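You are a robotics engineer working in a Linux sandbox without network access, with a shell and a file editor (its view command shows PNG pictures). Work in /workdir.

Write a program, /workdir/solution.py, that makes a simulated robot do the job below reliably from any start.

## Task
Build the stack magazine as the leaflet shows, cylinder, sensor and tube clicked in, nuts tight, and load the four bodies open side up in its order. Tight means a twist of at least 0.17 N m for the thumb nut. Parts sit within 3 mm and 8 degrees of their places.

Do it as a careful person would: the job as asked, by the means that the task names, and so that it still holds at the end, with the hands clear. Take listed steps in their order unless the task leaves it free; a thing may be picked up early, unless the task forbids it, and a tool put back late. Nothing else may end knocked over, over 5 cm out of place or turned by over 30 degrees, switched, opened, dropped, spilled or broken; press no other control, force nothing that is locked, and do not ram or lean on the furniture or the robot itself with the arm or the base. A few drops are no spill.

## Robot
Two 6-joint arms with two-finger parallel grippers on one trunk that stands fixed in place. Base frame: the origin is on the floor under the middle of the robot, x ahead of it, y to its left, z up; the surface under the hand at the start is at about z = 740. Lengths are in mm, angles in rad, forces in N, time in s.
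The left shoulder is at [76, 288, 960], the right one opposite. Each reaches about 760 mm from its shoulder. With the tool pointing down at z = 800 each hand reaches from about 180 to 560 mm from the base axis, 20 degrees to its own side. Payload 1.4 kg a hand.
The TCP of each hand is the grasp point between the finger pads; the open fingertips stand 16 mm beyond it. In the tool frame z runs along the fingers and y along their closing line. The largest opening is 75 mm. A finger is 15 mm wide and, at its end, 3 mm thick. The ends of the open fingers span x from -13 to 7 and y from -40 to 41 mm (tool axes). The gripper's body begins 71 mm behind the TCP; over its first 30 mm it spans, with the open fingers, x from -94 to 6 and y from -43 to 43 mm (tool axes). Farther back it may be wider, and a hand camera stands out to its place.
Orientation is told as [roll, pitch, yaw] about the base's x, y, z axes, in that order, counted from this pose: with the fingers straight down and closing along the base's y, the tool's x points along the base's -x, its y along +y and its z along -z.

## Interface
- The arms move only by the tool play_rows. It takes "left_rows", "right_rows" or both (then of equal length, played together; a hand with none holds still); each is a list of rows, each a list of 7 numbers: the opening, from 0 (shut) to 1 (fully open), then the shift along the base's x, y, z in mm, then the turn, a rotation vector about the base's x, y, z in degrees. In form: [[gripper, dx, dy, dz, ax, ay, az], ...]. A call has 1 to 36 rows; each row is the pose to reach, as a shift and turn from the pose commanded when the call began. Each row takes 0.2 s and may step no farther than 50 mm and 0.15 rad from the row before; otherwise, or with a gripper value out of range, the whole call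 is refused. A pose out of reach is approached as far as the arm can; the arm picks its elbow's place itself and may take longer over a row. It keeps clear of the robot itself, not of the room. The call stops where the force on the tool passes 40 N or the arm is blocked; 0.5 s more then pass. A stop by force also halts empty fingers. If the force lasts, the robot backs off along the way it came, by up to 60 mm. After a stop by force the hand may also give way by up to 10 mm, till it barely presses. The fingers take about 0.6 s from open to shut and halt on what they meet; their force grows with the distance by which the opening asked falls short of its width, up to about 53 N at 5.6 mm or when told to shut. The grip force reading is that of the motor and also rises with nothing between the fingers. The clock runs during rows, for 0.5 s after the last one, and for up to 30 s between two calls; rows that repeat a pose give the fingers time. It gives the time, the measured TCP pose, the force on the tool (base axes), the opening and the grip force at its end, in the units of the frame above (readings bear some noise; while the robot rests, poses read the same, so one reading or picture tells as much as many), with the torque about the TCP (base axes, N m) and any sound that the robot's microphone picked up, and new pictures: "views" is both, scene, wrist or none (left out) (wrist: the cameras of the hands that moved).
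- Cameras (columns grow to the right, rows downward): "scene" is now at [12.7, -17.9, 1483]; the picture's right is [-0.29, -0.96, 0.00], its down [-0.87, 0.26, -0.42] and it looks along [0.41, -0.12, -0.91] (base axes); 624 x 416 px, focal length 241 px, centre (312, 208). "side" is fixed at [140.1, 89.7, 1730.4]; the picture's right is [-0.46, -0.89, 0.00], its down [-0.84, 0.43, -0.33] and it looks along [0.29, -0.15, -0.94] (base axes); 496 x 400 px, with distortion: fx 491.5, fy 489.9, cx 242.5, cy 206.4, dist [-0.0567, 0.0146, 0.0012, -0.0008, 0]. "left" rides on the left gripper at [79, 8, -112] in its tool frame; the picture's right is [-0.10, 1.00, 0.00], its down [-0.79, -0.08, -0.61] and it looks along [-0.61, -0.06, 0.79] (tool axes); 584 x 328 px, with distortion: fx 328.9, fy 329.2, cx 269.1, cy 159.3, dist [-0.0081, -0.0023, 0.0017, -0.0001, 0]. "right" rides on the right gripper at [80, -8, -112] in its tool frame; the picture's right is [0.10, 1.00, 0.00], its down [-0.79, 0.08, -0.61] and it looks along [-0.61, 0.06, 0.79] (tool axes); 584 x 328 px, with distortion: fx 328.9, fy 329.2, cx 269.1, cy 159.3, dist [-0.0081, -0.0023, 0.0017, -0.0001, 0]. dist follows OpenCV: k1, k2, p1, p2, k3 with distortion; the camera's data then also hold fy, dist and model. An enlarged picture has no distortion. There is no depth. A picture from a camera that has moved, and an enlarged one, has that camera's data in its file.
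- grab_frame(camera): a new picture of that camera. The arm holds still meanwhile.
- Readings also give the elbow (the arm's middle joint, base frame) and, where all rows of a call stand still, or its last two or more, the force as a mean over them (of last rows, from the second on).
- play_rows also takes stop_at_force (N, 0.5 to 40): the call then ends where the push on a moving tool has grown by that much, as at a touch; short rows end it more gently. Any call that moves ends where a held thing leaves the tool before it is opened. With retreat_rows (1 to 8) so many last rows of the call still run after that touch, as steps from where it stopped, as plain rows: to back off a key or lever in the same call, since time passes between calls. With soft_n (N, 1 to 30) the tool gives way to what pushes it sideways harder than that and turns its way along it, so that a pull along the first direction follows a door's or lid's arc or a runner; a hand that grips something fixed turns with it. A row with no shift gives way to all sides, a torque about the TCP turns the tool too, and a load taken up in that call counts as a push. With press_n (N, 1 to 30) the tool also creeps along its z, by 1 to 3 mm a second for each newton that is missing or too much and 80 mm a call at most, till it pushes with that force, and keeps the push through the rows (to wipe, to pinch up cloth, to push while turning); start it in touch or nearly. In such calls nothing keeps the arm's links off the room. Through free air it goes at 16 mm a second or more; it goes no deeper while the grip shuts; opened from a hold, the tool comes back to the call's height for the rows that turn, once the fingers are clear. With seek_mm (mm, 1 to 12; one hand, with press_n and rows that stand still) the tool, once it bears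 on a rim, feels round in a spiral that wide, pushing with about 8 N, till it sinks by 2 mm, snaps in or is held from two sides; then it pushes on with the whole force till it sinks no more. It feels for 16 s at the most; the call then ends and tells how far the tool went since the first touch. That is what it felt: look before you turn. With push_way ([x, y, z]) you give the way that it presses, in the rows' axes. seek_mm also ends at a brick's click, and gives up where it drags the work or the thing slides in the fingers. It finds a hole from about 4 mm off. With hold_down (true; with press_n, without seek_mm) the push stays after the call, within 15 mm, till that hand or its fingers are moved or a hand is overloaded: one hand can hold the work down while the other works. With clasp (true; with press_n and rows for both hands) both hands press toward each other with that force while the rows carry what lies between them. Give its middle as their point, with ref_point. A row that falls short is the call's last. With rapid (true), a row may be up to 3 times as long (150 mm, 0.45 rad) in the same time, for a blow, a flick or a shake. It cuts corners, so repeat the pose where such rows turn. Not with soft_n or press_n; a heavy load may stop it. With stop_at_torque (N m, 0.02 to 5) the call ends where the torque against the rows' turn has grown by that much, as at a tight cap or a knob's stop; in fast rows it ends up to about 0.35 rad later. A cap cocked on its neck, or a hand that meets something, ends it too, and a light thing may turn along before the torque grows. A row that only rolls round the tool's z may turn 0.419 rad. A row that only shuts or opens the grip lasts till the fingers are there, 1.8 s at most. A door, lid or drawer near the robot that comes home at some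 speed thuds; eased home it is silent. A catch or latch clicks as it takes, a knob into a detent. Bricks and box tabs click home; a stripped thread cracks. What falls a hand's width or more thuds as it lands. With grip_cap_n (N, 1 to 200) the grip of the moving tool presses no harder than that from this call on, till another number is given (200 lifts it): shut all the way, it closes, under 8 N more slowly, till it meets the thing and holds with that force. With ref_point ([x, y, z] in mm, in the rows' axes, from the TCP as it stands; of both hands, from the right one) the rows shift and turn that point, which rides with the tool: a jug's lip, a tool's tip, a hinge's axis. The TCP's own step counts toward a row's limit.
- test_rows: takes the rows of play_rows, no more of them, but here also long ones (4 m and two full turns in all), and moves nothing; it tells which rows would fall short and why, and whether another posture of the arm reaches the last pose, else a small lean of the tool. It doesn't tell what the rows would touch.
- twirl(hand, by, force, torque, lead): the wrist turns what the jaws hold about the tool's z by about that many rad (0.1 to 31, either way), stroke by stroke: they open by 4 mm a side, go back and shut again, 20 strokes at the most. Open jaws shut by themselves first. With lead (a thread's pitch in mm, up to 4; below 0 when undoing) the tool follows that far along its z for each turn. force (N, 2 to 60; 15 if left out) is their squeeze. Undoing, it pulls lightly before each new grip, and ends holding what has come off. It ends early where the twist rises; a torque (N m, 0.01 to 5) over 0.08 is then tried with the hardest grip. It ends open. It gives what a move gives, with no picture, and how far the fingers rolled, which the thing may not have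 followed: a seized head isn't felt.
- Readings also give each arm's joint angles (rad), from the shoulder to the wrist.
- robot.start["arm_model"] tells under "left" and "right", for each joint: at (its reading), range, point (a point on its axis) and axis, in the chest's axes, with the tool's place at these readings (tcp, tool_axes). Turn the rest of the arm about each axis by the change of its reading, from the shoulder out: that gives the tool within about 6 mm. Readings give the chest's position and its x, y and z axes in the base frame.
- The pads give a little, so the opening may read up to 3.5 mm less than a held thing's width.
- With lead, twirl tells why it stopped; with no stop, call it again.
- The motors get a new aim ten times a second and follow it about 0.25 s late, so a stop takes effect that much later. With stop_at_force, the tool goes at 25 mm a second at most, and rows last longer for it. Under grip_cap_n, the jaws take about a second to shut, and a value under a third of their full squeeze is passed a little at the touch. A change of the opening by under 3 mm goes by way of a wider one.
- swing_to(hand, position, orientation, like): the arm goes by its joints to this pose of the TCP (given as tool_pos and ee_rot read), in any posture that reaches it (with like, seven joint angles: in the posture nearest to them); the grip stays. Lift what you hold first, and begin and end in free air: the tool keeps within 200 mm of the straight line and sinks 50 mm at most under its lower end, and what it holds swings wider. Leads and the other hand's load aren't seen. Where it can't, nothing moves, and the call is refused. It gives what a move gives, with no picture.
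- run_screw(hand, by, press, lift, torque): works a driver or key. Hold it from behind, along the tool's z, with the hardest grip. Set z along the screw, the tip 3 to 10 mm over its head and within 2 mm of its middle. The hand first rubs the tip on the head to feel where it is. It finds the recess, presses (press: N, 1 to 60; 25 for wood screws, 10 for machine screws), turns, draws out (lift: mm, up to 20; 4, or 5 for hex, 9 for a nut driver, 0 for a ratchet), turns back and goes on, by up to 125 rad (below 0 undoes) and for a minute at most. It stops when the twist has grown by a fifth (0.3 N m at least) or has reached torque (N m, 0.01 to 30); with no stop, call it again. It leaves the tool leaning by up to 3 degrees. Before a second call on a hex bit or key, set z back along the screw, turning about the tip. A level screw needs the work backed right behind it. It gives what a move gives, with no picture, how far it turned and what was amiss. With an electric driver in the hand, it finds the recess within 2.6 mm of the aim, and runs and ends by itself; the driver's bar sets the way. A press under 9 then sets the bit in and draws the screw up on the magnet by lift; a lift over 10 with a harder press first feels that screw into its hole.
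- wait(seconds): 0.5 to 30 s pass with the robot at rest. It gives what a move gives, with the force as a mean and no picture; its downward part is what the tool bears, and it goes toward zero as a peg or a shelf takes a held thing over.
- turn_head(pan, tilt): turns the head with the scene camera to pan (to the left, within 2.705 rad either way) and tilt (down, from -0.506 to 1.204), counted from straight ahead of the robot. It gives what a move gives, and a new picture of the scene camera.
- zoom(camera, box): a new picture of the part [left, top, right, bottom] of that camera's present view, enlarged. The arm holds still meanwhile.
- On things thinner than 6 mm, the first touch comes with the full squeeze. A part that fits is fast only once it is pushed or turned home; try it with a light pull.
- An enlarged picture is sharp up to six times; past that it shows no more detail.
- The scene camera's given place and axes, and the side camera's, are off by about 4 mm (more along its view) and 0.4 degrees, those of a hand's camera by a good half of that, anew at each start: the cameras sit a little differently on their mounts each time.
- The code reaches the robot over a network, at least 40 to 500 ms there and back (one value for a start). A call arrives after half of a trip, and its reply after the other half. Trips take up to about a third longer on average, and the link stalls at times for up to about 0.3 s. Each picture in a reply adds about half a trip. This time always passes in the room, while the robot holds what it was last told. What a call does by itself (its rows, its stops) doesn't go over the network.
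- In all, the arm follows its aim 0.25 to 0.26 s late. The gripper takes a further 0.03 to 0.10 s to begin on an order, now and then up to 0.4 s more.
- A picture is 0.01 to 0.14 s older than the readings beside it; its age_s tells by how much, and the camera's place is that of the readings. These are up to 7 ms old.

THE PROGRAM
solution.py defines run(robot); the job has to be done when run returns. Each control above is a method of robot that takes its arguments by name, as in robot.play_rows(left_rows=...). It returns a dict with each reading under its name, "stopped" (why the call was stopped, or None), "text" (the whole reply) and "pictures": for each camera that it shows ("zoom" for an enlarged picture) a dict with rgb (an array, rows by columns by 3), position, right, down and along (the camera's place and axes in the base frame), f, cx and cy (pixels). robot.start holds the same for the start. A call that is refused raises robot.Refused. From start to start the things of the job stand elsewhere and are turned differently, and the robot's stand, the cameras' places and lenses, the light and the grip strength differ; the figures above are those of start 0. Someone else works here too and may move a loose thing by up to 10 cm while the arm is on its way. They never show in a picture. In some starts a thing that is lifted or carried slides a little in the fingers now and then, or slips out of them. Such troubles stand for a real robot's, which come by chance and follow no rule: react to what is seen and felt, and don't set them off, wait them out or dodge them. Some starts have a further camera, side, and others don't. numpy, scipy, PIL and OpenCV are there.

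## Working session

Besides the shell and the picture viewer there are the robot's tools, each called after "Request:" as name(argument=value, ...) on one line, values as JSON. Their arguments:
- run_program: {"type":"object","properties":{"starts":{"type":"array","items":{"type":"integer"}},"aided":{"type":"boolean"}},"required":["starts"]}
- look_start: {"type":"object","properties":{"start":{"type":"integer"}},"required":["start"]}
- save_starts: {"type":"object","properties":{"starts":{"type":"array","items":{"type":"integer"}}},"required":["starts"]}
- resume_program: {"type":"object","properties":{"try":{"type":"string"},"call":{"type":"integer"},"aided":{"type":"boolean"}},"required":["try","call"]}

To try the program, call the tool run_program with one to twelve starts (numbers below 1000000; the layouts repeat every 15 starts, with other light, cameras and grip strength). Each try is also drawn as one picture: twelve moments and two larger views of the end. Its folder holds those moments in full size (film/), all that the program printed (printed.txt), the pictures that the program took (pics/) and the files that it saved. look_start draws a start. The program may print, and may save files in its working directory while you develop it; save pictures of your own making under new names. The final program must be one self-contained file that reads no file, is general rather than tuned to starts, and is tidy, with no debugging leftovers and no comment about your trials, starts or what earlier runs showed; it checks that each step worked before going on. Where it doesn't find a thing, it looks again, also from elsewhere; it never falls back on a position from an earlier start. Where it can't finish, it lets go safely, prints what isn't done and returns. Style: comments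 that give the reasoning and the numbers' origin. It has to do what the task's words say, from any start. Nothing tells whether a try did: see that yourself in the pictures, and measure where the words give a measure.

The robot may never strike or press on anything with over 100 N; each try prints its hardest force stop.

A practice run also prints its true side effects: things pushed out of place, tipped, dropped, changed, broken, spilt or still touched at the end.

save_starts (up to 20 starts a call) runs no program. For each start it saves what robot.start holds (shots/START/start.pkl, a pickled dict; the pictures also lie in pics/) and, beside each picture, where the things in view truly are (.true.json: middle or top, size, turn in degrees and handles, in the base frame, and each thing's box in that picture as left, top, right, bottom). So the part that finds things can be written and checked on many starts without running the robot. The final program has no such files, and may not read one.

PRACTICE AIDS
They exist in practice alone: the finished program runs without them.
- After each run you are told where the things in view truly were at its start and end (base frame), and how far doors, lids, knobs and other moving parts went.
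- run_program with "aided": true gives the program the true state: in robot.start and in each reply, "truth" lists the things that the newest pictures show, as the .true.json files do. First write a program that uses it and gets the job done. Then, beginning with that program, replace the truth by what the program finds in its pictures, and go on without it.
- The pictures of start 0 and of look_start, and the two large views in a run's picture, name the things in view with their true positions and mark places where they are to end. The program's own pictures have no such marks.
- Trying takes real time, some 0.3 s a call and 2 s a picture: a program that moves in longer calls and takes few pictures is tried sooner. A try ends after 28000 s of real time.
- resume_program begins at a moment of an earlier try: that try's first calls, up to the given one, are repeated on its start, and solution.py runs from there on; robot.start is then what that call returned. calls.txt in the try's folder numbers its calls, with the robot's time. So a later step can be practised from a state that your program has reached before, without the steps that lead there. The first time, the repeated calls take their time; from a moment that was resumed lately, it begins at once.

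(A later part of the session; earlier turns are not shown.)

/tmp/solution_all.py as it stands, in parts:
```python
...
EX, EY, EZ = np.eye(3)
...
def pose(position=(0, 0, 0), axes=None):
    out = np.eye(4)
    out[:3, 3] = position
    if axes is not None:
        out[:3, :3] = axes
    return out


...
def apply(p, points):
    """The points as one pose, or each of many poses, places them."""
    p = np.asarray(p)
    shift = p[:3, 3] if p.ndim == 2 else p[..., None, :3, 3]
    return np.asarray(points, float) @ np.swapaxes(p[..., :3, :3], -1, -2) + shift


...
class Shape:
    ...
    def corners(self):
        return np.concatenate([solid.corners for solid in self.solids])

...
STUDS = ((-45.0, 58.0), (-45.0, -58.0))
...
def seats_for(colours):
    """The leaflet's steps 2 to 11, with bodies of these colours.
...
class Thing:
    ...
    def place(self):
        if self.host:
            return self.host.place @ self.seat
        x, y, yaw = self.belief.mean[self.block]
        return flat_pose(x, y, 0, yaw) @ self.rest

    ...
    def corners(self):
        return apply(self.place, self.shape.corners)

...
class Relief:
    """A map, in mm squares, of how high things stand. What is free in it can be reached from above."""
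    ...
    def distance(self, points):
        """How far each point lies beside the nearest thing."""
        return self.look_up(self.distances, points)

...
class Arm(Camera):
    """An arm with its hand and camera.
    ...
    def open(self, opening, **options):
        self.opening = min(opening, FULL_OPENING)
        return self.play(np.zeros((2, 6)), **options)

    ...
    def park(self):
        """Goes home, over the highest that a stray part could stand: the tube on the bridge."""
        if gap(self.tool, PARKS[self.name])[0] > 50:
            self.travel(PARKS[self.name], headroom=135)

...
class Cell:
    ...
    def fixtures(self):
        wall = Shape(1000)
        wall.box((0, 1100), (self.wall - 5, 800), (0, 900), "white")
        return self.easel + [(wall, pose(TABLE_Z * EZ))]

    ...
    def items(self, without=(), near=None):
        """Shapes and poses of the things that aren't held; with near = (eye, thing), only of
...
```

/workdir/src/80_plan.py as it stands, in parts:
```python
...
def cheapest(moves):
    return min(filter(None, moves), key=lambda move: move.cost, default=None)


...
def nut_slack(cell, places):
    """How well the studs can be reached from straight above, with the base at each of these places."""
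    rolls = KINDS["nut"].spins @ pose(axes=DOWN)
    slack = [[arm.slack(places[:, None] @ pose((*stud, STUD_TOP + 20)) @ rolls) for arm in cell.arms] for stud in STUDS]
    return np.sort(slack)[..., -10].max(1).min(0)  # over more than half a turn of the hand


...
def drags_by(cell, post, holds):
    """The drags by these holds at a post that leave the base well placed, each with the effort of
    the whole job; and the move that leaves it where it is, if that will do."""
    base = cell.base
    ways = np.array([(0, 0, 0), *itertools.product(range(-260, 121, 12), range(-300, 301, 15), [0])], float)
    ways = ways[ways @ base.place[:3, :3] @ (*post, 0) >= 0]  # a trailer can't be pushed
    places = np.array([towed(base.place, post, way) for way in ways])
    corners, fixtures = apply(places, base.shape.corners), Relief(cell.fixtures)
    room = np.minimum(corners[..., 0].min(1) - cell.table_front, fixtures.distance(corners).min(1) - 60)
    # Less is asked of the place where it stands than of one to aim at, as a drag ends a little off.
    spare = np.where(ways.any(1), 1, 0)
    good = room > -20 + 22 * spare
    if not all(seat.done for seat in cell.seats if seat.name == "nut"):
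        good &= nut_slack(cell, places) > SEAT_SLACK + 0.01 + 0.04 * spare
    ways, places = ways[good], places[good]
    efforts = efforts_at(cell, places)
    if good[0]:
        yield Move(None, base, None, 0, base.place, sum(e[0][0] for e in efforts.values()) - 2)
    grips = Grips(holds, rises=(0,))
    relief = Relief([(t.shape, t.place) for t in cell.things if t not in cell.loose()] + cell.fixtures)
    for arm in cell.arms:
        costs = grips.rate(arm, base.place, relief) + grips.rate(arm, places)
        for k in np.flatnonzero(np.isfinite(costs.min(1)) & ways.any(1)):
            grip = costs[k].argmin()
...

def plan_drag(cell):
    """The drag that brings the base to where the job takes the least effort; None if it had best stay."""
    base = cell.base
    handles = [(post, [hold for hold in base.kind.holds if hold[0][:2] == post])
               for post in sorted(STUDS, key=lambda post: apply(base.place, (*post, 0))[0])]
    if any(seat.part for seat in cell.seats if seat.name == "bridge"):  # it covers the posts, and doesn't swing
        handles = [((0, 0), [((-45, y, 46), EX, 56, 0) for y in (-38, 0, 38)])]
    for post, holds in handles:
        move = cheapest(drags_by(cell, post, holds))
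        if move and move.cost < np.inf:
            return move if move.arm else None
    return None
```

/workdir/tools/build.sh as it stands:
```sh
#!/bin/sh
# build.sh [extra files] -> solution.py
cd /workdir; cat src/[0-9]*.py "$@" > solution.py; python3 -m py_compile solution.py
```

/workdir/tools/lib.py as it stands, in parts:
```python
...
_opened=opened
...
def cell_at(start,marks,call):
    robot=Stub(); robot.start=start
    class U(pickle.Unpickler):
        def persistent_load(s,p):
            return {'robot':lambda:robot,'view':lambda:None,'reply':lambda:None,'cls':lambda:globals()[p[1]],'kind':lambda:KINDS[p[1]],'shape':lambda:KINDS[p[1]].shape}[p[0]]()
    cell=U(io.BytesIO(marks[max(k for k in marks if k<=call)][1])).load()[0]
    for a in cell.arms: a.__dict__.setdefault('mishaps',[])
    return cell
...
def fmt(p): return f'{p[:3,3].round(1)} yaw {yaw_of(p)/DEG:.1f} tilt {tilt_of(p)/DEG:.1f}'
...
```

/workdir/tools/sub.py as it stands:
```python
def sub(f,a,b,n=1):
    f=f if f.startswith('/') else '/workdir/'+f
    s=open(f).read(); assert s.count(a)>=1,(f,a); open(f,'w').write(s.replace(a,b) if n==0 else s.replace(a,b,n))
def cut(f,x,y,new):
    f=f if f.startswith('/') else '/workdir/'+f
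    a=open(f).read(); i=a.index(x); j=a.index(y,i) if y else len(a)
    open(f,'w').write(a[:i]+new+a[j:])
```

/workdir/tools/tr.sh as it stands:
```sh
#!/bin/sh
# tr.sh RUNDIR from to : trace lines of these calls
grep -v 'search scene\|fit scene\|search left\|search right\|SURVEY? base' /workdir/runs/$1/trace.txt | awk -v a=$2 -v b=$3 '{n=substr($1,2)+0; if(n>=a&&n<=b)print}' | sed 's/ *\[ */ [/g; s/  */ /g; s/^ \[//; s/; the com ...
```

```bash
cd /workdir; export OMP_NUM_THREADS=1; python3 - <<'E'
exec(open('/workdir/tools/sub.py').read())
cut('src/80_plan.py','    corners, fixtures = apply(places, base.shape.corners)','    if not all(seat.done','''    corners, fixtures = apply(places, base.shape.corners), Relief(cell.fixtures)
    # Less is asked of the place where it stands than of one to aim at, as a drag ends a little off.
    # It may even stand out over the table's edge, but for its middle and the spots still to be pressed.
    spare = np.where(ways.any(1), 1, 0)
    good = corners[..., 0].min(1) > cell.table_front
    spots = [(0, 0, 0)] + [seat.pose[:3, 3] for seat in cell.seats if not seat.done]
    good[0] = apply(base.place, spots)[:, 0].min() > cell.table_front + 15
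    good &= fixtures.distance(corners).min(1) > 40 + 22 * spare
''')
E
cat > /tmp/t.py <<'E'
exec(open('/workdir/tools/lib.py').read())
import time
def fix(cell):
    for s,n in zip(cell.seats,seats_for(['purple','yellow','teal','purple'])): s.spins,s.holds,s.costs=n.spins,n.holds,n.costs
for s in range(58,70):
    start,log,marks=_opened(f'039_start{s}')
    for k,m in marks.items():
        if m[0] in('plan drag',) or (s==67 and k==172) or m[0]=='plan tube':
            cell=cell_at(start,marks,k); fix(cell)
            t=time.time(); mv=plan_drag(cell); print(s,k,m[0],cell.table_front,fmt(cell.base.place),mv and (mv.arm.name,fmt(mv.goal),round(mv.cost,1),int(mv.width)),round(time.time()-t,1))
    if s==66:
        pass
E
python3 /tmp/t.py; tools/tr.sh 039_start66 0 400 | grep -n "TROUBLE" | head -5; cat tools/simplan.py | head -60
```

```text
58 19 plan drag 282 [572.9  40.  740. ] yaw 95.2 tilt 0.0 ('left', '[423.2  82.5 740. ] yaw 30.2 tilt 0.0', np.float64(24.8), 16) 4.7
58 27 plan drag 282 [572.6  40.2 740. ] yaw 95.1 tilt 0.0 ('left', '[423.   82.8 740. ] yaw 30.2 tilt 0.0', np.float64(21.1), 16) 4.3
58 35 plan drag 282 [573.   40.6 740. ] yaw 95.2 tilt 0.0 ('right', '[414.9  -8.5 740. ] yaw 64.7 tilt 0.0', np.float64(19.5), 16) 4.6
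58 45 plan drag 282 [573.   40.3 740. ] yaw 95.1 tilt 0.0 ('right', '[414.9  -8.9 740. ] yaw 64.7 tilt 0.0', np.float64(15.6), 16) 4.4
58 54 plan drag 282 [573.1  40.  740. ] yaw 95.1 tilt 0.0 ('right', '[415.   -9.1 740. ] yaw 64.7 tilt 0.0', np.float64(11.7), 16) 4.3
58 65 plan drag 282 [573.   39.7 740. ] yaw 95.1 tilt 0.0 ('right', '[414.9  -9.4 740. ] yaw 64.7 tilt 0.0', np.float64(8.0), 16) 4.6
58 73 plan drag 282 [495.3  15.  740. ] yaw 75.1 tilt 0.0 ('right', '[419.7   0.5 740. ] yaw 63.2 tilt 0.0', np.float64(6.3), 16) 3.0
58 80 plan drag 282 [416.5  21.2 740. ] yaw 86.2 tilt 0.0 ('right', '[389.8  11.8 740. ] yaw 77.8 tilt 0.0', np.float64(5.7), 16) 0.9
58 133 plan drag 282 [398.1  15.9 740. ] yaw 79.3 tilt 0.0 None 0.8
58 335 plan tube 282 [397.8  17.7 740. ] yaw 79.1 tilt 0.0 None 11.6
59 19 plan drag 202 [468.2  60.  740. ] yaw 95.7 tilt 0.0 ('right', '[382.7  40.3 740. ] yaw 64.7 tilt 0.0', np.float64(17.0), 16) 5.1
59 28 plan drag 202 [468.3  59.7 740. ] yaw 95.7 tilt 0.0 ('right', '[382.7  40.  740. ] yaw 64.7 tilt 0.0', np.float64(13.1), 16) 5.3
59 37 plan drag 202 [468.3  59.5 740. ] yaw 95.7 tilt 0.0 ('right', '[382.7  39.8 740. ] yaw 64.6 tilt 0.0', np.float64(9.2), 16) 5.3
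59 46 plan drag 202 [468.2  59.6 740. ] yaw 95.7 tilt 0.0 ('right', '[382.6  39.9 740. ] yaw 64.6 tilt 0.0', np.float64(5.4), 16) 5.1
59 285 plan tube 202 [386.2  33.8 740. ] yaw 62.8 tilt 0.0 None 8.5
60 19 plan drag 234 [510.4  25.1 740. ] yaw -101.5 tilt 0.0 ('left', '[419.6  13.1 740. ] yaw -46.4 tilt 0.0', np.float64(14.5), 16) 7.5
60 29 plan drag 234 [510.6  24.9 740. ] yaw -101.5 tilt 0.0 ('left', '[419.8  12.9 740. ] yaw -46.4 tilt 0.0', np.float64(10.6), 16) 7.2
60 39 plan drag 234 [510.4  24.9 740. ] yaw -101.4 tilt 0.0 ('left', '[419.5  12.9 740. ] yaw -46.4 tilt 0.0', np.float64(6.6), 16) 7.6
60 286 plan tube 234 [416.4   5.8 740. ] yaw -63.2 tilt 0.0 None 10.6
61 19 plan drag 236 [499.1 109.3 740. ] yaw 85.4 tilt 0.0 ('left', '[393.6  83.8 740. ] yaw 63.8 tilt 0.0', np.float64(13.0), 16) 3.9
61 30 plan drag 236 [499.1 108.7 740. ] yaw 85.5 tilt 0.0 ('left', '[393.7  83.2 740. ] yaw 63.8 tilt 0.0', np.float64(9.1), 16) 3.7
61 39 plan drag 236 [498.4 109.6 740. ] yaw 85.6 tilt 0.0 ('left', '[393.  84. 740.] yaw 63.8 tilt 0.0', np.float64(5.4), 16) 3.9
61 47 plan drag 236 [416.5  81.3 740. ] yaw 58.9 tilt 0.0 ('left', '[396.7  79.9 740. ] yaw 57.8 tilt 0.0', np.float64(4.4), 16) 1.6
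61 282 plan tube 236 [409.5  82.5 740. ] yaw 55.5 tilt 0.0 None 5.8
62 19 plan drag 240 [476.2 -59.8 740. ] yaw 95.3 tilt 0.0 ('right', '[445.8 -65.4 740. ] yaw 75.9 tilt 0.0', np.float64(11.3), 16) 8.3
62 27 plan drag 240 [476.2 -60.2 740. ] yaw 95.2 tilt 0.0 ('right', '[459.3 -54.5 740. ] yaw 72.8 tilt 0.0', np.float64(7.3), 16) 9.0
62 271 plan tube 240 [451.2 -52.7 740. ] yaw 79.5 tilt 0.0 None 14.9
63 19 plan drag 276 [553.1  60.4 740. ] yaw -72.3 tilt 0.0 ('left', '[457.3  14.7 740. ] yaw -24.6 tilt 0.0', np.float64(11.8), 16) 7.8
63 29 plan drag 276 [553.1  59.9 740. ] yaw -72.3 tilt 0.0 ('left', '[457.3  14.2 740. ] yaw -24.6 tilt 0.0', np.float64(7.8), 16) 8.4
63 38 plan drag 276 [474.8  51.  740. ] yaw -56.4 tilt 0.0 ('left', '[416.2  31.6 740. ] yaw -36.2 tilt 0.0', np.float64(6.6), 16) 4.9
63 274 plan tube 276 [434.4   7.  740. ] yaw -34.4 tilt 0.0 None 7.0
64 19 plan drag 342 [573.2 -11.9 740. ] yaw -99.1 tilt 0.0 ('left', '[432.1  90.8 740. ] yaw -86.0 tilt 0.0', np.float64(36.1), 16) 0.7
64 29 plan drag 342 [573.2 -12.3 740. ] yaw -99.0 tilt 0.0 ('left', '[432.   90.5 740. ] yaw -86.0 tilt 0.0', np.float64(32.1), 16) 0.7
64 37 plan drag 342 [573.  -12.5 740. ] yaw -99.0 tilt 0.0 ('left', '[431.8  90.2 740. ] yaw -86.0 tilt 0.0', np.float64(28.2), 16) 0.7
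64 46 plan drag 342 [572.8 -12.9 740. ] yaw -99.1 tilt 0.0 ('left', '[418.8 103.6 740. ] yaw -87.2 tilt 0.0', np.float64(24.6), 16) 0.7
64 54 plan drag 342 [499.6  41.6 740. ] yaw -92.3 tilt 0.0 ('left', '[443.6  61.4 740. ] yaw -74.1 tilt 0.0', np.float64(20.7), 16) 0.6
64 393 plan tube 342 [451.  81. 740.] yaw -91.4 tilt 0.0 None 12.8
64 404 plan tube 342 [451.7  81.1 740. ] yaw -91.3 tilt 0.0 None 12.9
65 19 plan drag 234 [512.5  18.  740. ] yaw -87.7 tilt 0.0 ('left', '[420.8  -0.  740. ] yaw -40.9 tilt 0.0', np.float64(16.9), 16) 8.4
65 29 plan drag 234 [512.   18.3 740. ] yaw -87.6 tilt 0.0 ('left', '[385.6  29.3 740. ] yaw -53.3 tilt 0.0', np.float64(11.1), 16) 8.3
65 44 plan drag 234 [513.6  18.1 740. ] yaw -87.6 tilt 0.0 ('left', '[408.3  -8.7 740. ] yaw -35.8 tilt 0.0', np.float64(13.4), 16) 8.4
65 53 plan drag 234 [513.5  18.3 740. ] yaw -87.6 tilt 0.0 ('left', '[408.1  -8.5 740. ] yaw -35.8 tilt 0.0', np.float64(9.4), 16) 8.4
65 62 plan drag 234 [465.6  -0.  740. ] yaw -61.0 tilt 0.0 ('left', '[433.9  -9.5 740. ] yaw -44.9 tilt 0.0', np.float64(9.0), 16) 9.2
65 128 plan drag 234 [450.5  -6.3 740. ] yaw -55.0 tilt 0.0 None 6.5
65 142 plan drag 234 [450.4  -5.  740. ] yaw -55.0 tilt 0.0 None 6.6
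65 351 plan tube 234 [452.3  -2.5 740. ] yaw -58.8 tilt 0.0 None 10.3
66 19 plan drag 326 [606.  -7. 740.] yaw -88.5 tilt 0.0 ('left', '[442.8  37.3 740. ] yaw -63.3 tilt 0.0', np.float64(32.1), 16) 1.3
66 28 plan drag 326 [605.6  -7.4 740. ] yaw -88.5 tilt 0.0 ('left', '[425.5  81.2 740. ] yaw -76.2 tilt 0.0', np.float64(28.3), 16) 1.2
66 36 plan drag 326 [605.3  -7.9 740. ] yaw -88.4 tilt 0.0 ('left', '[425.1  80.7 740. ] yaw -76.2 tilt 0.0', np.float64(24.4), 16) 1.4
66 45 plan drag 326 [605.8  -8.4 740. ] yaw -88.5 tilt 0.0 ('left', '[425.7  80.2 740. ] yaw -76.2 tilt 0.0', np.float64(21.1), 16) 1.4
66 54 plan drag 326 [524.2  23.6 740. ] yaw -81.6 tilt 0.0 ('left', '[438.2  52.2 740. ] yaw -70.0 tilt 0.0', np.float64(18.9), 16) 0.9
67 19 plan drag 202 [469.1  -6.8 740. ] yaw -84.4 tilt 0.0 ('left', '[376.3  -9.4 740. ] yaw -49.6 tilt 0.0', np.float64(14.7), 16) 7.0
67 34 plan drag 202 [469.1  -7.6 740. ] yaw -84.3 tilt 0.0 ('left', '[376.2 -10.2 740. ] yaw -49.6 tilt 0.0', np.float64(14.7), 16) 6.1
67 44 plan drag 202 [469.   -7.6 740. ] yaw -84.3 tilt 0.0 ('left', '[376.1 -10.2 740. ] yaw -49.6 tilt 0.0', np.float64(10.8), 16) 5.9
67 53 plan drag 202 [466.6  -7.  740. ] yaw -84.2 tilt 0.0 ('left', '[385.6  -2.5 740. ] yaw -55.6 tilt 0.0', np.float64(7.5), 16) 6.4
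67 172 let go 202 [335.8 -57.3 740. ] yaw -27.8 tilt 0.0 ('right', '[ 344.9 -225.3  740. ] yaw 47.2 tilt 0.0', np.float64(23.6), 16) 0.8
68 19 plan drag 236 [529.1  -2.  740. ] yaw -95.5 tilt 0.0 ('left', '[421.1   3.1 740. ] yaw -52.4 tilt 0.0', np.float64(11.0), 16) 7.9
68 28 plan drag 236 [528.9  -2.1 740. ] yaw -95.5 tilt 0.0 ('left', '[420.9   3.  740. ] yaw -52.4 tilt 0.0', np.float64(7.1), 16) 8.0
68 271 plan tube 236 [434.   -2.3 740. ] yaw -53.3 tilt 0.0 None 9.1
69 19 plan drag 334 [635.5  48.2 740. ] yaw -85.2 tilt 0.0 ('left', '[458.9  80.6 740. ] yaw -58.1 tilt 0.0', np.float64(28.7), 16) 1.5
69 29 plan drag 334 [635.4  48.1 740. ] yaw -85.2 tilt 0.0 ('left', '[458.9  80.6 740. ] yaw -58.1 tilt 0.0', np.float64(24.8), 16) 1.5
69 37 plan drag 334 [634.5  48.2 740. ] yaw -85.1 tilt 0.0 ('left', '[457.9  80.6 740. ] yaw -58.1 tilt 0.0', np.float64(20.8), 16) 1.6
69 48 plan drag 334 [634.6  47.1 740. ] yaw -85.2 tilt 0.0 ('left', '[458.1  79.5 740. ] yaw -58.1 tilt 0.0', np.float64(20.5), 16) 1.6
69 57 plan drag 334 [546.   65.8 740. ] yaw -76.2 tilt 0.0 ('left', '[469.7   4.8 740. ] yaw -15.2 tilt 0.0', np.float64(15.2), 16) 0.9
69 65 plan drag 334 [477.2  19.2 740. ] yaw -37.7 tilt 0.0 ('right', '[473.7   7.6 740. ] yaw -22.1 tilt 0.0', np.float64(14.1), 16) 0.5
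69 74 plan drag 334 [477.1  19.1 740. ] yaw -37.7 tilt 0.0 ('right', '[473.5   7.5 740. ] yaw -22.1 tilt 0.0', np.float64(14.1), 16) 0.5
69 323 plan tube 334 [470.4 -22.4 740. ] yaw -13.3 tilt 0.0 None 9.4
37:79 269s] !!!!! TROUBLE the cylinder isn't where it was expected < fill relocate new take sight
38:81 274s] !!!!! TROUBLE the left arm finds no free way < survey survey park travel way_across
39:83 278s] !!!!! TROUBLE the left arm finds no free way < survey survey park travel way_across
40:83 278s] !!!!! TROUBLE the left arm finds no free way < survey survey park travel way_across
41:83 278s] !!!!! TROUBLE the left arm finds no free way < survey survey park travel way_across
exec(open('/workdir/tools/lib.py').read())
import json,time,traceback
NAMES={'magazine base':'base','pusher block':'pusher','tube bridge':'bridge','feed cylinder':'cylinder','light sensor':'sensor','thumb nut':'nut','stack tube':'tube','wide-bore cylinder body':'body'}
FRONT=json.load(open('/workdir/tools/front.json'))
class R: pass
def make(s):
    r=R(); r.start=pickle.load(open(f'/workdir/shots/{s}/start.pkl','rb')); cell=Cell(r); th={}
    for f in glob.glob(f'/workdir/shots/{s}/pics/*.true.json'):
        for t in json.load(open(f))['things']: th[(t['name'],tuple(t['centre']))]=t
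    cols=['purple','yellow','teal','purple']; cell.seats=seats_for(cols); leaf=None
    for t in th.values():
        if t['name'] in NAMES:
            n=NAMES[t['name']]
            if n=='body': n=cols.pop(0)+' body'
            cell.things.append(Thing(cell.belief,n)); cell.things[-1].lay(truth_pose(t),1,0.01)
            if n=='base': cell.base=cell.things[-1]
        else: leaf=truth_pose(t)
    front,left=FRONT[str(s%15)]
    if leaf is None: leaf=flat_pose(front+490,30,740,-np.pi/2)
    cell.easel=[(easel_shape(),leaf@pose((0,-89,0)))]
    cell.table_front=front; cell.wall=left
    return cell
STAT=[]
def _follow(self,path,**k):
    path=np.array(path); sl=self.slack(path); STAT.append((np.linalg.norm(np.diff(path[:,:3,3],axis=0),axis=1).sum(),path[:,2,3].max(),sl.min()))
    self.reading=self.reading_for(path[-1])
Arm.follow=_follow
def d(m): return f"{m.thing.name[:6]}:{m.arm.name[0]}{tilt_of(m.goal@m.hold@pose(axes=DOWN))/DEG:.0f}({m.cost:.1f})"
def go(m,seat=None):
    arm=m.arm; tool=m.thing.place@m.hold; top=m.thing.corners[:,2].max(); arm.opening=arm.width=min(m.width+14,75)
    arm.travel(arm.raised(tool,max(top-tool[2,3]+28,30))); arm.follow([arm.tool,tool]); arm.opening=0; arm.width=m.width
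    if m.thing.name!='base':
        arm.held=m.thing; arm.grip=inv(m.hold); arm.travel(arm.raised(m.goal@m.hold,seat.depth+12 if seat else 20))
    arm.held=None; arm.opening=arm.width=min(m.width+9,75); arm.follow([arm.tool,arm.raised(m.goal@m.hold,45)])
def sim(cell,tag):
    out=[]; t0=time.time(); STAT.clear()
    try:
        for arm in cell.arms: arm.park()
        for arm in cell.arms:
            for roll,height in ((0,150),(1.2,130),(-1.2,130)): arm.travel(arm.vantage(cell.base.place[:3,3],roll,height))
        for k in range(14):
            mv=plan_drag(cell)
            if not mv: break
            if in_lane(cell,mv):
                m=plan_aside(cell,mv,mv.goal); go(m); m.thing.lay(m.goal,1,1); out.append('aside '+d(m))
            else:
                if len(mv.path)>=9: mv.goal=mv.path[5]
                go(mv); cell.base.lay(mv.goal,1,1); out.append(f'drag {d(mv)} to {mv.goal[:2,3].round()} {yaw_of(mv.goal)/DEG:.0f}')
        for seat in cell.seats:
            for k in range(6):
                m,end=plan_step(cell,seat); go(m,seat if end else None)
                if end:
                    seat.part=m.thing; m.thing.host,m.thing.seat=cell.base,inv(cell.base.place)@m.goal; out.append(d(m))
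                    if 'body' in seat.name: m.thing.seat=pose((-45,0,13))
                    if 'nut' in seat.name: m.thing.seat=shifted(seat.pose,-8*EZ); out.append(str([len(arc_round(a,m.thing)) for a in cell.arms]))
                    break
                m.thing.lay(m.goal,1,1); out.append('STOP '+d(m))
            else: out.append('FAIL '+seat.name)
        for arm in cell.arms: arm.park()
    except Trouble as e: out.append('TROUBLE '+str(e))
```

```bash
cd /workdir; export OMP_NUM_THREADS=1; python3 - <<'E'
exec(open('/workdir/tools/sub.py').read())
cut('src/80_plan.py','def plan_drag(cell):',None,'''def plan_drag(cell):
    """The drag that brings the base to where the job takes the least effort; None if it had best stay."""
    handles = [(post, [hold for hold in cell.base.kind.holds if hold[0][:2] == post]) for post in STUDS]
    if any(seat.part for seat in cell.seats if seat.name == "bridge"):  # it covers the posts, and doesn't swing
        handles = [((0, 0), [((-45, y, 46), EX, 56, 0) for y in (-38, 0, 38)])]
    move = cheapest(move for post, holds in handles for move in drags_by(cell, post, holds))
    return move if move and move.arm and move.cost < np.inf else None
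''')
E
cat > /tmp/t.py <<'E'
exec(open('/workdir/tools/lib.py').read())
import time
def fix(cell):
    for s,n in zip(cell.seats,seats_for(['purple','yellow','teal','purple'])): s.spins,s.holds,s.costs=n.spins,n.holds,n.costs
for s,k in ((67,172),(69,65),(64,54),(66,54),(60,19)):
    start,log,marks=_opened(f'039_start{s}'); cell=cell_at(start,marks,k); fix(cell)
    t=time.time(); mv=plan_drag(cell); print(s,k,cell.table_front,fmt(cell.base.place),mv and (mv.arm.name,mv.hold[:2,3].round(),fmt(mv.goal),round(mv.cost,1),int(mv.width)),round(time.time()-t,1),nut_slack(cell,cell.base.place[None]))
start,log,marks=_opened('039_start66'); print([(k,m[0]) for k,m in marks.items()][-6:])
cell=cell_at(start,marks,83); arm=cell.arms[0]; fix(cell)
Arm.follow=lambda self,path,**k: print('path',len(path),max(p[1,3] for p in path))
arm.park()
E
python3 /tmp/t.py; sed -n 60,90p tools/simplan.py
```

```text
67 172 202 [335.8 -57.3 740. ] yaw -27.8 tilt 0.0 ('left', array([-46.,  58.]), '[357.   33.8 740. ] yaw -52.1 tilt 0.0', np.float64(10.3), 16) 5.0 [0.06]
69 65 334 [477.2  19.2 740. ] yaw -37.7 tilt 0.0 ('right', array([-46., -58.]), '[473.7   7.6 740. ] yaw -22.1 tilt 0.0', np.float64(14.1), 16) 1.9 [0.07]
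64 54 342 [499.6  41.6 740. ] yaw -92.3 tilt 0.0 ('left', array([-46., -58.]), '[443.6  61.4 740. ] yaw -74.1 tilt 0.0', np.float64(20.7), 16) 2.4 [-0.35]
66 54 326 [524.2  23.6 740. ] yaw -81.6 tilt 0.0 ('left', array([-46., -57.]), '[438.2  52.2 740. ] yaw -70.0 tilt 0.0', np.float64(18.9), 16) 2.7 [-0.51]
60 19 234 [510.4  25.1 740. ] yaw -101.5 tilt 0.0 ('left', array([-46., -58.]), '[419.6  13.1 740. ] yaw -46.4 tilt 0.0', np.float64(14.5), 16) 8.2 [-0.59]
[(54, 'plan drag'), (62, 'plan pusher'), (78, 'plan cylinder'), (79, 'let go'), (81, 'let go'), (83, 'let go')]
path 47 343.9206734572598
    except Trouble as e: out.append('TROUBLE '+str(e))
    S=np.array(STAT); print(tag,' | '.join(out),f'[{time.time()-t0:.0f}s] path max {S[:,0].max():.0f} sum {S[:,0].sum():.0f} zmax {S[:,1].max():.0f} slack {S[:,2].min():.3f}',flush=True)
if __name__=='__main__':
    for s in map(int,sys.argv[1:]): sim(make(s),str(s))
```

```bash
cd /workdir; export OMP_NUM_THREADS=1; (timeout 280 python3 tools/simplan.py 4 6 10 > /tmp/s1.txt 2>&1 & timeout 280 python3 tools/simplan.py 9 12 14 > /tmp/s2.txt 2>&1; wait); cat /tmp/s1.txt /tmp/s2.txt
cat > dev/force_poke.py <<'E'
_fl=find_lowest
def find_lowest(cell,once=[]):
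    r=_fl(cell)
    if once: return r
    once.append(1); return 5
E
tools/build.sh dev/shim.py dev/force_poke.py dev/trace.py
```

```text
4 aside bridge:l15(4.0) | aside nut:l10(4.7) | aside cylind:l0(4.6) | drag base:l5(20.4) to [495.  48.] -89 | drag base:l0(19.0) to [432.  85.] -83 | STOP pusher:l45(8.8) | pusher:l15(1.1) | cylind:l10(0.7) | STOP sensor:l40(7.0) | sensor:l0(0.5) | bridge:l15(0.7) | nut:l0(0.2) | [27, 0] | nut:l0(0.2) | [27, 4] | tube:r25(1.5) | purple:l25(1.8) | yellow:l0(0.4) | teal b:r35(3.0) | purple:r30(2.1) [34s] path max 731 sum 16039 zmax 1007 slack 0.042
6 aside bridge:l5(4.3) | aside pusher:l0(4.5) | aside sensor:l25(6.1) | drag base:l15(22.3) to [526.  39.] -81 | drag base:l0(24.2) to [432.  96.] -84 | pusher:l0(0.3) | STOP cylind:l15(9.2) | cylind:l5(0.8) | sensor:l5(0.3) | bridge:l5(0.5) | STOP nut:r0(4.3) | nut:l0(0.5) | [27, 0] | STOP nut:r0(4.6) | nut:l0(0.4) | [27, 2] | STOP tube:r35(7.0) | tube:l5(0.5) | purple:r30(2.2) | yellow:r35(2.7) | teal b:r35(2.7) | purple:r30(2.2) [32s] path max 714 sum 19952 zmax 1026 slack 0.029
10 aside bridge:l0(3.9) | aside yellow:r0(4.1) | drag base:l0(9.9) to [425.  24.] -41 | pusher:l0(0.3) | STOP cylind:l10(4.5) | cylind:r5(0.6) | sensor:l0(0.2) | bridge:l0(0.2) | nut:l0(0.2) | [27, 0] | nut:r0(0.2) | [27, 27] | tube:l0(0.3) | purple:r15(0.7) | yellow:r5(0.6) | teal b:r5(0.6) | purple:r5(0.7) [61s] path max 638 sum 17556 zmax 989 slack 0.056
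9 aside bridge:l0(3.9) | aside pusher:l0(4.9) | aside sensor:l10(4.7) | drag base:l20(23.8) to [544.  77.] -68 | aside sensor:l0(4.1) | drag base:l0(12.3) to [510.  40.] -22 | drag base:l0(11.0) to [475.  -2.] -5 | pusher:l10(0.9) | cylind:l25(2.0) | sensor:l0(0.2) | bridge:l0(0.5) | nut:r0(0.5) | [27, 4] | nut:r0(0.3) | [6, 27] | tube:r15(1.1) | purple:r5(0.4) | yellow:r35(3.1) | teal b:r10(0.7) | purple:r5(0.5) [37s] path max 598 sum 14534 zmax 987 slack 0.043
12 aside bridge:l0(3.9) | aside cylind:r30(10.6) | drag base:l0(6.2) to [421.  -7.] -30 | pusher:l0(0.3) | cylind:r5(0.9) | sensor:l5(0.5) | bridge:l0(0.3) | nut:l0(0.4) | [27, 7] | nut:r0(0.2) | [27, 27] | tube:r10(0.8) | purple:r5(0.4) | yellow:r0(0.3) | teal b:r0(0.3) | purple:r0(0.3) [55s] path max 640 sum 15793 zmax 1012 slack 0.042
14 aside nut:r0(3.7) | aside bridge:l0(4.2) | aside sensor:r0(4.1) | drag base:r0(4.9) to [392.  35.] 72 | pusher:l0(0.3) | cylind:l5(0.4) | sensor:r5(0.3) | bridge:l0(0.3) | nut:r0(0.2) | [27, 27] | nut:r0(0.3) | [9, 27] | tube:r0(0.4) | purple:r0(0.3) | yellow:r5(0.4) | teal b:r5(0.3) | purple:r0(0.3) [42s] path max 594 sum 15145 zmax 991 slack 0.085
```

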